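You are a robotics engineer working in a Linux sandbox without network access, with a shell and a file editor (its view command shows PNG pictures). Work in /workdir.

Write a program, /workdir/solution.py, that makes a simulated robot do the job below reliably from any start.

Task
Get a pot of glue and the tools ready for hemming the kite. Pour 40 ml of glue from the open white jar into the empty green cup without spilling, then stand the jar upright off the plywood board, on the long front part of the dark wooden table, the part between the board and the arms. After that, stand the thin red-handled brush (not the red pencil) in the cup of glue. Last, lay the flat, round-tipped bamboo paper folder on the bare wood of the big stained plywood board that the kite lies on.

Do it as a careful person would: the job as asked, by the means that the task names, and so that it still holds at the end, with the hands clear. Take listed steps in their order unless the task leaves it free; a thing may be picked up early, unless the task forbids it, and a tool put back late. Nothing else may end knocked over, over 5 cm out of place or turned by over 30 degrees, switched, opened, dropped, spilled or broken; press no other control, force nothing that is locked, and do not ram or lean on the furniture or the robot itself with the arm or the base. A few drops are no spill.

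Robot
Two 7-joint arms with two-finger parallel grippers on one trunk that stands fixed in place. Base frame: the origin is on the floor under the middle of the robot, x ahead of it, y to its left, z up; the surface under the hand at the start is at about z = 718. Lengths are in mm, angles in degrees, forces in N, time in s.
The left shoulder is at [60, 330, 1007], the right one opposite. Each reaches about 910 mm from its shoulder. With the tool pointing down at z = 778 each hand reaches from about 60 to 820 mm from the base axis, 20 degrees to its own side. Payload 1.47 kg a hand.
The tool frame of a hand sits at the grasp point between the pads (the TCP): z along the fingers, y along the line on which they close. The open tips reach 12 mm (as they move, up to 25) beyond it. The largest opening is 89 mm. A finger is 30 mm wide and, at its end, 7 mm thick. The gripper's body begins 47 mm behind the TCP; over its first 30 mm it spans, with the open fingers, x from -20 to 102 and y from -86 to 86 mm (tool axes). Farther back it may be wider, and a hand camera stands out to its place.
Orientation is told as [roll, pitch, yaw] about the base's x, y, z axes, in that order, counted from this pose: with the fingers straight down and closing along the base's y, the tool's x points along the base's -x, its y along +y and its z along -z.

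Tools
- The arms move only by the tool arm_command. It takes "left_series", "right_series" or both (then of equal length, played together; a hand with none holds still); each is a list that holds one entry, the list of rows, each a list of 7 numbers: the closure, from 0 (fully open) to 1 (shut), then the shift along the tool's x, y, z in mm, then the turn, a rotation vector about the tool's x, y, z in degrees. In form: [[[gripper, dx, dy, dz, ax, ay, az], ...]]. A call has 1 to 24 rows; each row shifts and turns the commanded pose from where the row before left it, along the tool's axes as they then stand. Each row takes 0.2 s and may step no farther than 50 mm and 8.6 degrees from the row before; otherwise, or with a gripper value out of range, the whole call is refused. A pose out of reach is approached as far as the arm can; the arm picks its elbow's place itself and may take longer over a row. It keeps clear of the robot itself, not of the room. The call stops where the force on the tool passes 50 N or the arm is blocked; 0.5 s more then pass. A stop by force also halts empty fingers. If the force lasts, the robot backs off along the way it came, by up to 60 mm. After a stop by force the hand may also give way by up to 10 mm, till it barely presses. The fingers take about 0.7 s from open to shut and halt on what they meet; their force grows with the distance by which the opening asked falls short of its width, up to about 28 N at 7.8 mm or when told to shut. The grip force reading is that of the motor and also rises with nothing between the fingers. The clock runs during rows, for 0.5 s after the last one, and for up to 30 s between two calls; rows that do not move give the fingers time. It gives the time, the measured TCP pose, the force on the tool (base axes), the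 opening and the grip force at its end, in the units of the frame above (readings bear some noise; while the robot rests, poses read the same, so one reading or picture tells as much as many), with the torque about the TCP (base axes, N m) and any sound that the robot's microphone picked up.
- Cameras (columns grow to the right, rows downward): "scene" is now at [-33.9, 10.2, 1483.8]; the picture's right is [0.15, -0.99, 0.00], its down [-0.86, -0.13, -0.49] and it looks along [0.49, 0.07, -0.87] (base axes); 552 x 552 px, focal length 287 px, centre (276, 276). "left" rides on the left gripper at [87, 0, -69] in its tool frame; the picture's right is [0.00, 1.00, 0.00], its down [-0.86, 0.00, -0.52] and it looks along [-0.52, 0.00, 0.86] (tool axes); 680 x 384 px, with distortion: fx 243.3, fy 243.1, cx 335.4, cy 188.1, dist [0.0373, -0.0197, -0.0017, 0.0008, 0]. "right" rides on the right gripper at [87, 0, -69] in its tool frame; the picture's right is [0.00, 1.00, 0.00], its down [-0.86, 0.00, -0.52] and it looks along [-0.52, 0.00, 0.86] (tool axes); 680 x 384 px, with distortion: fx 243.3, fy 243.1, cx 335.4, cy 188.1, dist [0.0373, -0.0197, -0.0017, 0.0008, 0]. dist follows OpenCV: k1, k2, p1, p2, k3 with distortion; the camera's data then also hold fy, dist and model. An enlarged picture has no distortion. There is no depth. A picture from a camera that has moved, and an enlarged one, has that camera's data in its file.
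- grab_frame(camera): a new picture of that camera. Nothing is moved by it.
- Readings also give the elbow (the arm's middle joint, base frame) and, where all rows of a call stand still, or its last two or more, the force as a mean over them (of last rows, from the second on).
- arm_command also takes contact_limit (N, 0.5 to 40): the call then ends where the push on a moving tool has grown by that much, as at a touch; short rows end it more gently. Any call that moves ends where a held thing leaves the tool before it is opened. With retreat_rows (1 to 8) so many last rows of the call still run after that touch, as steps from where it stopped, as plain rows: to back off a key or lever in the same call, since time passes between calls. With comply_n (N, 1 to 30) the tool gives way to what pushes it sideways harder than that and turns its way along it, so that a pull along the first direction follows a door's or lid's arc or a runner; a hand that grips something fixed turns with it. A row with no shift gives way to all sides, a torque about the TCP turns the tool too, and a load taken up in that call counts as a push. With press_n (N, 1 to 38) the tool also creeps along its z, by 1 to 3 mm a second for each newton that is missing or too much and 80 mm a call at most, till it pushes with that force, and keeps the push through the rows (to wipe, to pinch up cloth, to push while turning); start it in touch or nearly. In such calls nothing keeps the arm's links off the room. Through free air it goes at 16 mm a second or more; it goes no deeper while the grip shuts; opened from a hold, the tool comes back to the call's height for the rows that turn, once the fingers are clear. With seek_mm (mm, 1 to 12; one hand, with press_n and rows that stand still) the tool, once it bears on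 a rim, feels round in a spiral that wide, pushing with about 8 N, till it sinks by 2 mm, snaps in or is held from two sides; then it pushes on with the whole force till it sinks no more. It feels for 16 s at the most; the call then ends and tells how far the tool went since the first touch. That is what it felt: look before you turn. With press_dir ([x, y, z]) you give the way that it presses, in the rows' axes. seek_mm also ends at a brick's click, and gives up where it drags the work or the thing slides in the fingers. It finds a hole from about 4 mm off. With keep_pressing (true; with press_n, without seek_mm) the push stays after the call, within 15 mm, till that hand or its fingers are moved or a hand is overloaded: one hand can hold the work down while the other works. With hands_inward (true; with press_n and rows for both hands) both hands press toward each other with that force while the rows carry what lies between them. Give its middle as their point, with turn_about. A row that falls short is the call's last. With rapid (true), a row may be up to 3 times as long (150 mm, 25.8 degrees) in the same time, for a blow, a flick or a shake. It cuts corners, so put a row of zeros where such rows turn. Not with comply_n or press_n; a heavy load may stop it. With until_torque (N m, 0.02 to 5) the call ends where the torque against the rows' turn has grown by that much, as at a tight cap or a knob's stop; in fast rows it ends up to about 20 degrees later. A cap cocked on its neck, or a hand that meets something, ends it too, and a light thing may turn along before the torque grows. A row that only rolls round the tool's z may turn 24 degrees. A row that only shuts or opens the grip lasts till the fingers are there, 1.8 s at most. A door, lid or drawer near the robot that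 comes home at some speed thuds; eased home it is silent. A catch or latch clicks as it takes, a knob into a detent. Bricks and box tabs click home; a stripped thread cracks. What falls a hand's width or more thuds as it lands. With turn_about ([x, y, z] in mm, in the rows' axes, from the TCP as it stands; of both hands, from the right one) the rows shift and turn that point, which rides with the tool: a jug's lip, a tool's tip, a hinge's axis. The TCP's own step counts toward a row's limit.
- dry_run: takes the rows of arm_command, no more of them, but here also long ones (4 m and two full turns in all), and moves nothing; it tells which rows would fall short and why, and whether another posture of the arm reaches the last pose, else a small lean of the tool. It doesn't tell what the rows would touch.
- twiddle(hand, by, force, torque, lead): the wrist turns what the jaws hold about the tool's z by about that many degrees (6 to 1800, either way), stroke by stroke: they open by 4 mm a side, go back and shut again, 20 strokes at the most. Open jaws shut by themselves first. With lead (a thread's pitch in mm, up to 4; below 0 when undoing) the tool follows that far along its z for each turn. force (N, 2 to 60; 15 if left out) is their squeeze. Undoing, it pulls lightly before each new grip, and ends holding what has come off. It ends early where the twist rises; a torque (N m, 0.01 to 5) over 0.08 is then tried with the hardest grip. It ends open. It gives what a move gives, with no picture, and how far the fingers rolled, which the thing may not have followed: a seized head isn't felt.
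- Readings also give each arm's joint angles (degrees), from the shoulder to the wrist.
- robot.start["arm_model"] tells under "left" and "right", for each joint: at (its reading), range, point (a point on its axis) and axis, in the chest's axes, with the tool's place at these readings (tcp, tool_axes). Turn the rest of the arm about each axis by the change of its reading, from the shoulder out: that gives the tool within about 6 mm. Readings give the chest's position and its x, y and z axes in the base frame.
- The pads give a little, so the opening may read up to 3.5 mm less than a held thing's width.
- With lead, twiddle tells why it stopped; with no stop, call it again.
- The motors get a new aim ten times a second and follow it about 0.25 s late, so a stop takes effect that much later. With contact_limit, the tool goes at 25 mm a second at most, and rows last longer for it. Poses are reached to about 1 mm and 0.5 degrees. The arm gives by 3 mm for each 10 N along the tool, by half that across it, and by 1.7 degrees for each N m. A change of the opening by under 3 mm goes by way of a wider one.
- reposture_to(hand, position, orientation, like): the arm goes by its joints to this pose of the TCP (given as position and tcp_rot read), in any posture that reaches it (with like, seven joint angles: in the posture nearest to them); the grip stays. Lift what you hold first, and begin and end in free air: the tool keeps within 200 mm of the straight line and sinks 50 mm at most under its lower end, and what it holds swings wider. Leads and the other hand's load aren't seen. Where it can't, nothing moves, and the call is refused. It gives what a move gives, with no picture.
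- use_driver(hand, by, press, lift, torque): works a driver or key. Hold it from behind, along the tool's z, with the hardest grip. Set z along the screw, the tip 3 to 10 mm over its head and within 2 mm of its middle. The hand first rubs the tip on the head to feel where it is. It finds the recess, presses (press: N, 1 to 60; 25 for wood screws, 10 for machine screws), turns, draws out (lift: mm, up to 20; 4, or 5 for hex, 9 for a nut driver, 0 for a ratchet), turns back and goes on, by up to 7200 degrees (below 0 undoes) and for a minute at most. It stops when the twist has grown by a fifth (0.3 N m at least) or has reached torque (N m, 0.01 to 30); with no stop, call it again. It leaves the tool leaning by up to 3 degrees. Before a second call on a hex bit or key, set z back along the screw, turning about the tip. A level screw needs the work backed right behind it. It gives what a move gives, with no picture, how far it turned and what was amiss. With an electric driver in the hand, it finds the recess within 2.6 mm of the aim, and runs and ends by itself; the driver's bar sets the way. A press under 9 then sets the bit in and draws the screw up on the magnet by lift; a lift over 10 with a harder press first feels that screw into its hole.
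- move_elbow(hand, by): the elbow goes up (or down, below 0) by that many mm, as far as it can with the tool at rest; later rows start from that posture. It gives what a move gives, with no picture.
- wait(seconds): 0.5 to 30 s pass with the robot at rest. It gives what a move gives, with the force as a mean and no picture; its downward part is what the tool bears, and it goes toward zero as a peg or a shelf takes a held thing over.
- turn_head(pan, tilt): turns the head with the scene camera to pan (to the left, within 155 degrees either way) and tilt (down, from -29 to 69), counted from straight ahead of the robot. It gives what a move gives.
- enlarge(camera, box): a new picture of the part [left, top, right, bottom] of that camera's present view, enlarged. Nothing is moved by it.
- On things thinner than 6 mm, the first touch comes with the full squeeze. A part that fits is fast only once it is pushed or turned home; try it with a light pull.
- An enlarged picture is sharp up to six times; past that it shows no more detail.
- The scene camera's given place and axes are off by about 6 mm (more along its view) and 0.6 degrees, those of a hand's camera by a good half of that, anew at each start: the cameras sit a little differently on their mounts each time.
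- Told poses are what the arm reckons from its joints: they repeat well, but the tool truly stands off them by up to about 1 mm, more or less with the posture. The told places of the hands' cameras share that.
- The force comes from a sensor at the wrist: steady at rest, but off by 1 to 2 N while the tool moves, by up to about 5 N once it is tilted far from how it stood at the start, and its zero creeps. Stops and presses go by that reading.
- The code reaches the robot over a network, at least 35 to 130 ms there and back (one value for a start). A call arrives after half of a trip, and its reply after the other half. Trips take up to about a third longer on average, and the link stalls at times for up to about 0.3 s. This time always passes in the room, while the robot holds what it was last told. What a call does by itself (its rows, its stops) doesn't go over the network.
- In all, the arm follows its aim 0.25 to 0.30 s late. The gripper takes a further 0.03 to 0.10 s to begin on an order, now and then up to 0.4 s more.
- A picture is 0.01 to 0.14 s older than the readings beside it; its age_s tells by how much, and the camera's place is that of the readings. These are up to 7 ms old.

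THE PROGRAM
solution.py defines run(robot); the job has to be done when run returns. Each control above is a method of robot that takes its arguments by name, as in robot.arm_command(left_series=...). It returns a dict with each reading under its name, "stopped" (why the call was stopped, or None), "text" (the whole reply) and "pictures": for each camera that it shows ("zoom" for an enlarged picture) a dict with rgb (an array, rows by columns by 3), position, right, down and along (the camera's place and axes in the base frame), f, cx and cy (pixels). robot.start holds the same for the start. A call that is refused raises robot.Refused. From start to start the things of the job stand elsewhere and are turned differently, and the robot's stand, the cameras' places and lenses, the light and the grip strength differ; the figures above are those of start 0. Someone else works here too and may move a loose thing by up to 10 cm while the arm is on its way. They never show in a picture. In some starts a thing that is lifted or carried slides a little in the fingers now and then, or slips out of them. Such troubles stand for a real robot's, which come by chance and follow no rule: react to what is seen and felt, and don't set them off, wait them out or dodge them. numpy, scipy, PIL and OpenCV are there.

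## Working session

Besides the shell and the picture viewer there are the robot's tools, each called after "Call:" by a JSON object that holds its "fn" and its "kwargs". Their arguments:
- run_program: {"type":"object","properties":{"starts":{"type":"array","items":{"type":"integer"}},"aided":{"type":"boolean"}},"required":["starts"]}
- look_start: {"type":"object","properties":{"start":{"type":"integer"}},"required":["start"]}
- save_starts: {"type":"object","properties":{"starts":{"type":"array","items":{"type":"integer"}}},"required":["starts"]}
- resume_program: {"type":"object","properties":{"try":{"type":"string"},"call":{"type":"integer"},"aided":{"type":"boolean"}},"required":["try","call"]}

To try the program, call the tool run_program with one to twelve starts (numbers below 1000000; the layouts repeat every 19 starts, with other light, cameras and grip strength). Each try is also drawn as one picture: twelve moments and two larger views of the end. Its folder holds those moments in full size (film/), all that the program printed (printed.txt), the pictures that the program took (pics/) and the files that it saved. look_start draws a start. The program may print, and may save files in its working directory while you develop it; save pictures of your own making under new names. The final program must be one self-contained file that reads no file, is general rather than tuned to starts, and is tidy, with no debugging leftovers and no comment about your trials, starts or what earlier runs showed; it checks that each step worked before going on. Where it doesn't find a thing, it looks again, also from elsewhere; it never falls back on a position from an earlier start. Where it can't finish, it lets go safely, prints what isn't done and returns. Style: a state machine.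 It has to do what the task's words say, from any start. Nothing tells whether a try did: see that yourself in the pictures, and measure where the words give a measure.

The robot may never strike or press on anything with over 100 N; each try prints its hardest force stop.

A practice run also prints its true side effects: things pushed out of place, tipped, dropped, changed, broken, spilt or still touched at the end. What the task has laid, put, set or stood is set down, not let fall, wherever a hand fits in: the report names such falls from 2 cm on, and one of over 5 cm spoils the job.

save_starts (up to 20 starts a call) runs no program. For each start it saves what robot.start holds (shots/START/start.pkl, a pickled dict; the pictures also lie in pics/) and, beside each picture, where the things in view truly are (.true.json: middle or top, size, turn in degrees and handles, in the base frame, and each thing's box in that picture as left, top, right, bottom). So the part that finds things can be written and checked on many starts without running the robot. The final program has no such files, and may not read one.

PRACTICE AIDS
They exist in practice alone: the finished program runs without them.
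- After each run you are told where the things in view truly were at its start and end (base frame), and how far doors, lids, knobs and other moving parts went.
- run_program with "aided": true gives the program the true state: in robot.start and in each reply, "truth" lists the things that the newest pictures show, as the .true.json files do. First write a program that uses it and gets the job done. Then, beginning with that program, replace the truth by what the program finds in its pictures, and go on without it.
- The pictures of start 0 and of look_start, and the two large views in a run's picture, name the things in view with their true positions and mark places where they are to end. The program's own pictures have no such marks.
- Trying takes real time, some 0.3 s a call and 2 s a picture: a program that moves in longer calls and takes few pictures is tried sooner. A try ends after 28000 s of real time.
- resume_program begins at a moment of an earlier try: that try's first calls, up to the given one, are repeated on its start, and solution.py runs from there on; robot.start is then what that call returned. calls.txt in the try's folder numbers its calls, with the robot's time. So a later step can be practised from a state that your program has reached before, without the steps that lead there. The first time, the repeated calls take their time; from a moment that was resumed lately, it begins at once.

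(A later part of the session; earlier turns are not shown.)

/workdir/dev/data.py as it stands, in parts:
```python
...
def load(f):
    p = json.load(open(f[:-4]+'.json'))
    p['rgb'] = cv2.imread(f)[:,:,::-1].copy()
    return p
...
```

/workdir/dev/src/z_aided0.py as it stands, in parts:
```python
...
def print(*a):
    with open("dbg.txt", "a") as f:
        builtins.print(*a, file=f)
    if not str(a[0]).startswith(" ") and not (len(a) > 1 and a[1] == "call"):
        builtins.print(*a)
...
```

View /workdir/pics/m.png

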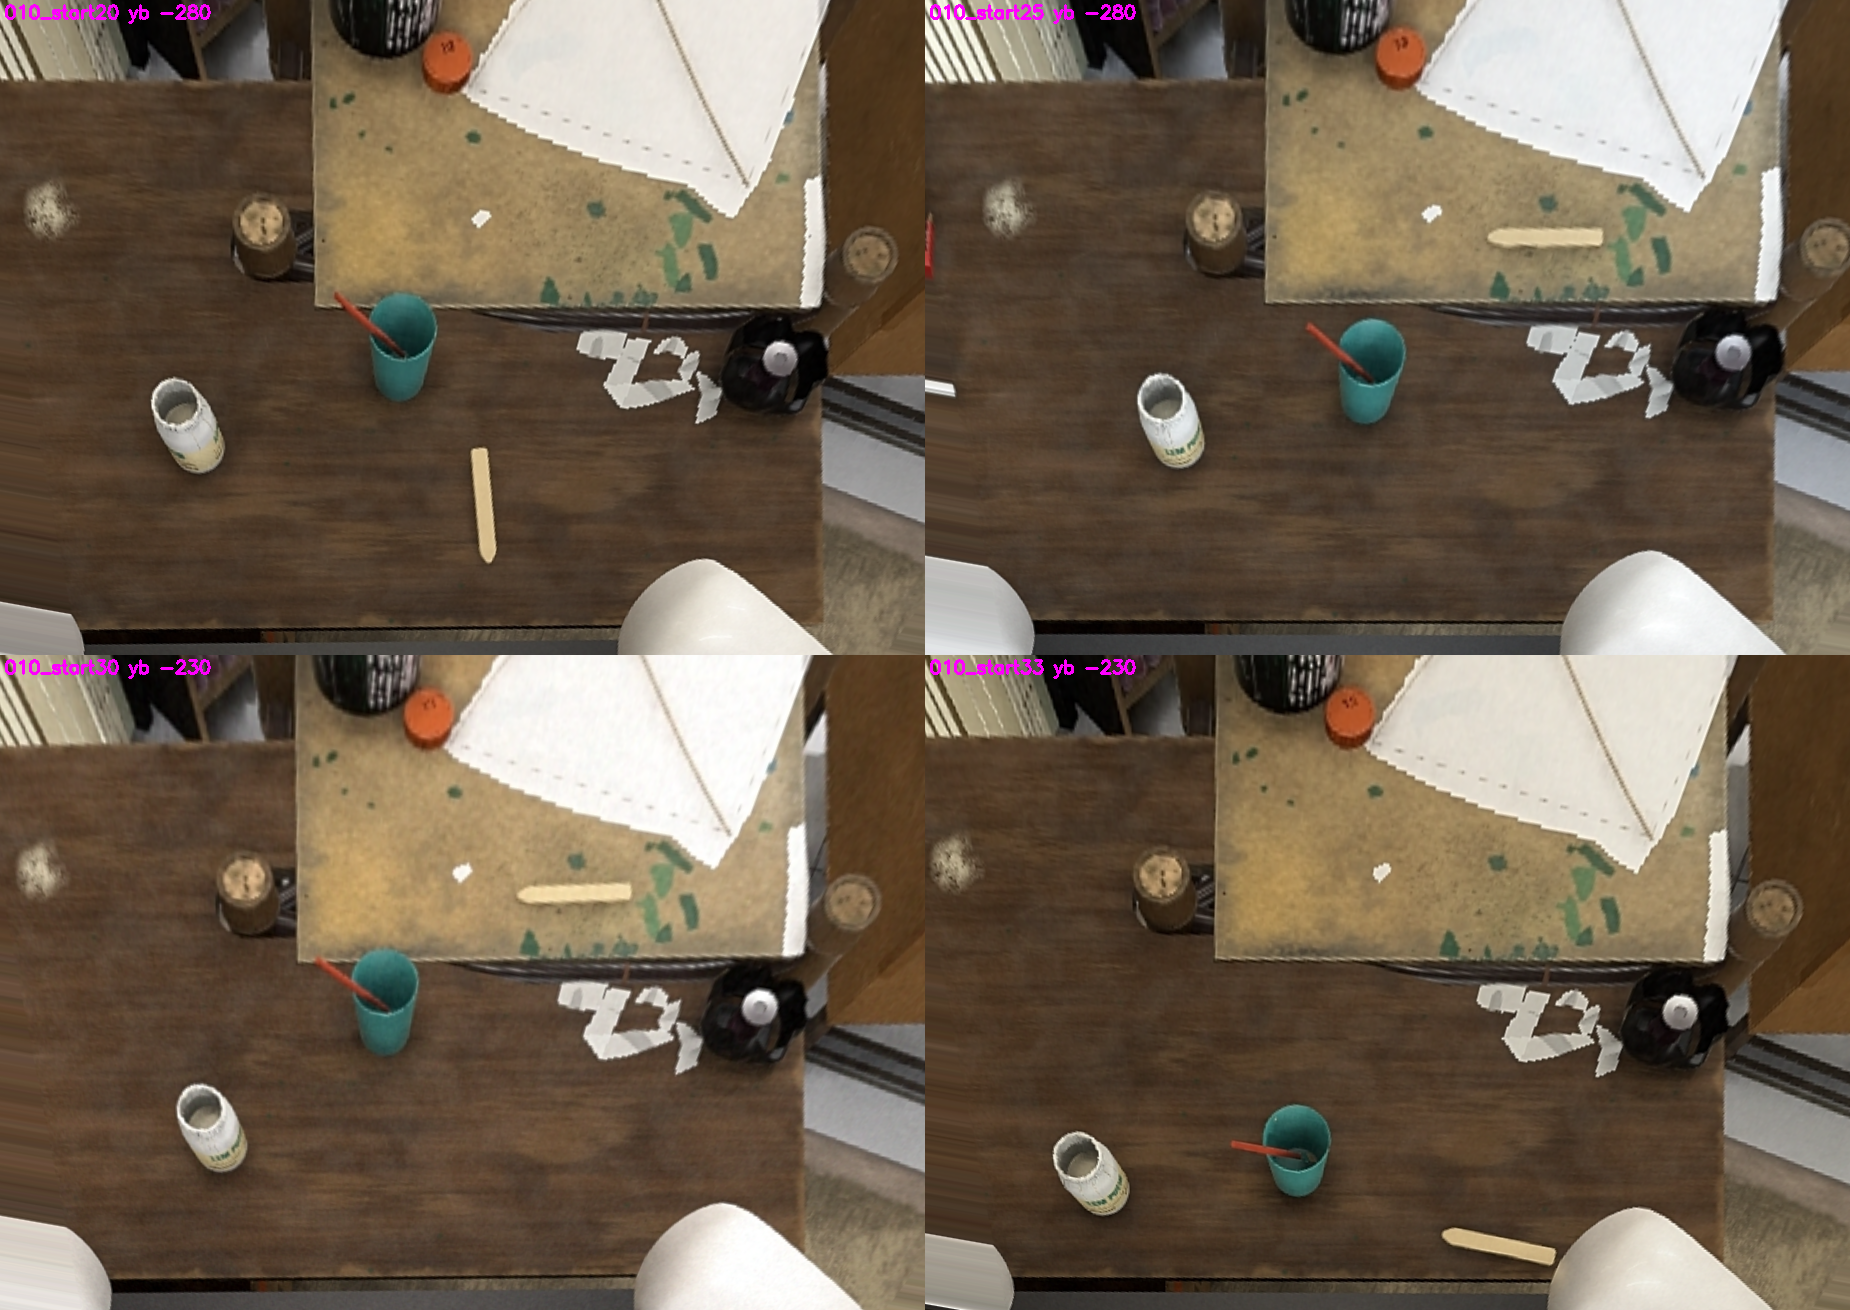

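```bash
cd /workdir; for s in 25 30 36; do echo == $s; grep -vE "in hand|force on the tool changed" runs/010_start$s/dbg.txt | cut -c1-230 | head -28; done; python3 - <<'EOF'
import pickle
s=pickle.load(open('/workdir/shots/0/start.pkl','rb')); print(s['arm_model']['right']['range'])
EOF
```

```text
== 25
SURVEY call 0 t 0.0 right [74.1, -44.0, -40.2, 122.0, -26.7, 93.9, -139.2] w 88.8
TAKE_JAR call 9 t 7.2 right [-41.1, -32.4, 0.9, 127.9, 0.6, 84.4, -40.7] w 88.8
POUR call 20 t 23.4 right [5.3, 49.6, 7.2, 76.4, 95.3, 35.3, -120.8] w 66.9
SET_JAR_DOWN call 27 t 32.9 right [-7.3, 23.3, 10.0, 119.2, 62.8, 78.0, -141.8] w 66.4
SURVEY call 35 t 46.0 right [16.8, 62.1, 20.9, 50.2, 41.5, 102.0, -116.7] w 88.8
   moved 38 SURVEY jar [418.0, 162.0, 886.0] 38.0 -> [418.0, 162.0, 764.0] 38.0 0
TAKE_BRUSH call 43 t 49.8 right [-41.2, -32.4, 1.1, 127.9, 0.4, 84.3, -40.3] w 88.8
STAND_BRUSH call 57 t 69.0 right [24.9, 51.4, 4.0, 41.7, -3.0, 87.2, -69.3] w 6.7
SURVEY call 68 t 83.1 right [-1.8, 7.6, 3.4, 123.0, 63.0, 79.1, -130.0] w 44.8
   moved 71 SURVEY brush [469.0, -57.0, 804.0] -79.0 -> [469.0, -58.0, 793.0] -78.0 54
TAKE_FOLDER call 75 t 86.8 right [-42.6, -32.3, 2.0, 127.9, 1.2, 84.4, -41.0] w 44.8
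   moved 80 TAKE_FOLDER folder [322.0, -359.0, 721.0] -144.0 -> [351.0, -327.0, 722.0] -142.0 0
TAKE_FOLDER: the folder is not where it was
RECOVER call 80 t 94.3 right [-6.9, -15.8, 0.8, 170.3, 0.5, 25.6, 137.4] w 50.1
SURVEY call 82 t 97.2 right [-5.8, -43.5, -0.5, 149.4, -0.4, 73.8, 137.9] w 50.1
   moved 85 SURVEY folder [351.0, -327.0, 722.0] -142.0 -> [375.0, -300.0, 721.0] -140.0 0
TAKE_FOLDER call 89 t 102.6 right [-41.2, -32.2, 0.8, 127.8, 0.7, 84.4, -40.7] w 50.1
LAY_FOLDER call 101 t 119.8 right [1.6, -30.3, 3.5, 146.3, 1.8, 63.8, 144.2] w 22.1
LAY_FOLDER: the folder has left the fingers
RECOVER call 103 t 127.2 right [0.7, 44.0, 1.4, 89.2, -1.5, 46.9, -86.9] w 0.0
SURVEY call 106 t 131.6 right [-0.2, 30.3, 2.9, 71.9, -1.6, 77.9, -87.0] w 30.0
   moved 109 SURVEY folder [375.0, -300.0, 722.0] -140.0 -> [677.0, -309.0, 723.0] 90.0 0
TAKE_FOLDER call 113 t 134.7 right [-41.2, -32.3, 1.1, 127.7, 0.6, 84.5, -40.3] w 30.0
LAY_FOLDER call 125 t 150.4 right [-1.1, 29.8, 4.2, 77.7, -1.8, 72.4, -86.7] w 22.1
SURVEY call 132 t 161.6 right [-0.7, 30.5, 3.4, 76.4, -1.4, 73.0, -87.1] w 45.9
   moved 135 SURVEY folder [677.0, -309.0, 724.0] 90.0 -> [680.0, -311.0, 723.0] 90.0 0
END t 164.7 {'jar': ([418.0, 162.0, 764.0], 0), 'cup': ([474.0, -81.0, 761.0], 0), 'brush': ([469.0, -58.0, 793.0], 54), 'folder': ([680.0, -311.0, 723.0], 0)}
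== 30
SURVEY call 0 t 0.0 right [74.0, -44.2, -39.5, 120.5, -26.5, 95.7, -139.4] w 88.8
TAKE_JAR call 9 t 7.0 right [-41.4, -32.2, 1.0, 127.8, 0.7, 84.5, -40.7] w 88.8
POUR call 20 t 21.2 right [9.6, 43.4, 8.4, 86.3, 99.5, 36.4, -126.7] w 66.7
SET_JAR_DOWN call 27 t 30.3 right [2.4, 31.2, 8.3, 106.9, 64.0, 77.9, -136.7] w 65.5
SURVEY call 35 t 40.7 right [21.7, 57.7, 21.3, 58.2, 42.5, 97.8, -118.4] w 88.8
   moved 38 SURVEY jar [360.0, 199.0, 872.0] 47.0 -> [359.0, 201.0, 764.0] 47.0 0
TAKE_BRUSH call 43 t 45.1 right [-41.2, -32.3, 1.0, 127.9, 0.7, 84.4, -40.7] w 88.8
STAND_BRUSH call 57 t 63.4 right [14.6, 19.3, -1.3, 93.2, 0.6, 67.5, 125.1] w 6.9
SURVEY call 68 t 80.5 right [1.0, 17.3, 9.4, 110.8, 62.6, 76.3, -125.6] w 44.9
   moved 71 SURVEY brush [498.0, 9.0, 803.0] -74.0 -> [497.0, 9.0, 793.0] -72.0 54
TAKE_FOLDER call 75 t 84.8 right [-39.8, -32.4, 0.0, 127.9, 0.2, 84.4, -40.1] w 44.9
LAY_FOLDER call 87 t 100.7 left [66.6, 11.7, 3.9, 103.5, -0.7, 64.6, 29.8] w 22.1
   stop 88 reposture_to stopped (left hand): the held thing left the tool; the commanded pose is now the measured one [[373.3, -172.8, 972.7], [301.9, -529.2, 1078.7]] [[3.5, 1.4, -1.4], [0.9, 1.0, -0.7]]
    88 heard: thud
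LAY_FOLDER: the left arm was stopped: stopped (left hand): the held thing left the tool; the commanded pose is now the measured one
RECOVER call 88 t 102.4 left [57.4, 23.9, 1.1, 84.4, -0.6, 71.8, 54.4] w 0.0
SURVEY call 89 t 104.2 left [57.0, 24.0, 1.0, 84.3, -0.4, 72.1, 54.2] w 29.9
   moved 92 SURVEY folder [238.0, -169.0, 722.0] -41.0 -> [397.0, -3.0, 721.0] -21.0 180
TAKE_FOLDER call 96 t 108.1 left [-41.6, -32.1, 1.2, 127.7, 0.7, 84.7, -40.5] w 29.9
LAY_FOLDER call 108 t 123.3 right [42.4, -1.6, 4.6, 120.1, -0.2, 61.6, -112.2] w 22.1
LAY_FOLDER: the folder has left the fingers
RECOVER call 110 t 130.3 right [4.8, 44.3, -0.9, 88.9, 1.4, 46.7, 92.9] w 0.0
SURVEY call 113 t 134.8 right [5.6, 30.4, -2.2, 71.7, 1.5, 77.9, 93.0] w 29.9
   moved 116 SURVEY cup [504.0, -15.0, 761.0] 158.0 -> [508.0, -13.0, 761.0] 158.0 0
   moved 116 SURVEY brush [497.0, 9.0, 793.0] -72.0 -> [501.0, 10.0, 793.0] -73.0 54
   moved 116 SURVEY folder [397.0, -3.0, 722.0] -21.0 -> [679.0, -260.0, 723.0] 91.0 180
TAKE_FOLDER call 120 t 139.3 right [-41.5, -32.3, 1.2, 127.9, 0.8, 84.4, -40.5] w 29.9
LAY_FOLDER call 132 t 154.5 right [4.1, 31.2, 3.4, 75.4, -2.2, 73.4, -83.0] w 22.1
== 36
SURVEY call 0 t 0.0 right [81.1, -31.0, -47.4, 120.5, -22.6, 82.3, -138.7] w 88.8
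TAKE_JAR call 9 t 7.5 right [-41.2, -32.4, 0.9, 127.9, 0.6, 84.4, -40.5] w 88.8
   stop 20 arm_command stopped in row 5 (right hand): the held thing left the tool; the commanded pose is now the measured one [[300.0, 530.3, 1079.9], [709.5, -26.2, 893.5]] [[-0.1, -0.1, 0.1], [0.8, 0.6, 0.4]]
TAKE_JAR: the right arm was stopped: stopped in row 5 (right hand): the held thing left the tool; the commanded pose is now the measured one
RECOVER call 20 t 22.9 right [10.4, 36.7, 8.2, 96.7, 103.9, 38.4, -132.1] w 0.0
SURVEY call 23 t 26.5 right [7.5, 21.6, 6.9, 105.3, 94.8, 41.0, -120.6] w 30.0
TAKE_JAR call 31 t 30.3 right [-41.8, -32.3, 1.4, 127.9, 0.8, 84.4, -40.6] w 30.0
POUR call 42 t 46.0 right [10.7, 37.2, 8.2, 96.1, 103.6, 37.9, -132.1] w 65.6
SET_JAR_DOWN call 49 t 55.8 right [4.0, 32.8, 10.5, 105.0, 63.4, 77.1, -135.9] w 65.6
SET_JAR_DOWN: the right arm fell short of its goal
RECOVER call 53 t 61.0 right [33.0, 42.2, 22.1, 109.7, 121.7, 38.6, -162.8] w 65.6
RECOVER: the right arm fell short of its goal
RECOVER call 54 t 63.3 right [31.4, 23.5, 25.6, 114.7, 111.9, 32.5, -142.1] w 65.6
SURVEY call 57 t 66.9 right [20.3, 5.8, 20.6, 135.5, 104.2, 48.2, -139.5] w 65.6
SET_JAR_DOWN call 63 t 68.0 right [20.3, 5.8, 20.7, 135.4, 104.2, 48.1, -139.5] w 65.6
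SET_JAR_DOWN: the right arm fell short of its goal
RECOVER call 67 t 72.8 right [32.4, 42.3, 22.7, 109.7, 121.0, 38.3, -162.7] w 65.6
RECOVER: the right arm fell short of its goal
RECOVER call 68 t 75.1 right [30.8, 23.6, 26.3, 114.6, 111.3, 32.4, -141.9] w 65.6
SURVEY call 71 t 78.7 right [19.5, 6.0, 21.4, 135.3, 104.1, 48.3, -139.2] w 65.6
SET_JAR_DOWN call 77 t 79.8 right [19.5, 6.1, 21.4, 135.3, 104.1, 48.3, -139.2] w 65.6
SET_JAR_DOWN: the right arm fell short of its goal
RECOVER call 81 t 84.7 right [32.0, 42.5, 23.1, 109.6, 121.4, 38.2, -163.2] w 65.6
RECOVER: the right arm fell short of its goal
RECOVER call 82 t 87.0 right [30.4, 23.8, 26.7, 114.5, 111.7, 32.1, -142.3] w 65.6
SURVEY call 85 t 90.6 right [19.2, 6.0, 21.9, 135.5, 104.7, 47.9, -139.9] w 65.6
SET_JAR_DOWN call 91 t 91.7 right [19.2, 6.1, 21.9, 135.4, 104.8, 47.8, -139.9] w 65.6
SET_JAR_DOWN: the right arm fell short of its goal
[[-175.0, 175.0], [-116.0, 118.0], [-175.0, 175.0], [-3.0, 181.0], [-175.0, 175.0], [-95.0, 178.0], [-175.0, 175.0]]
```

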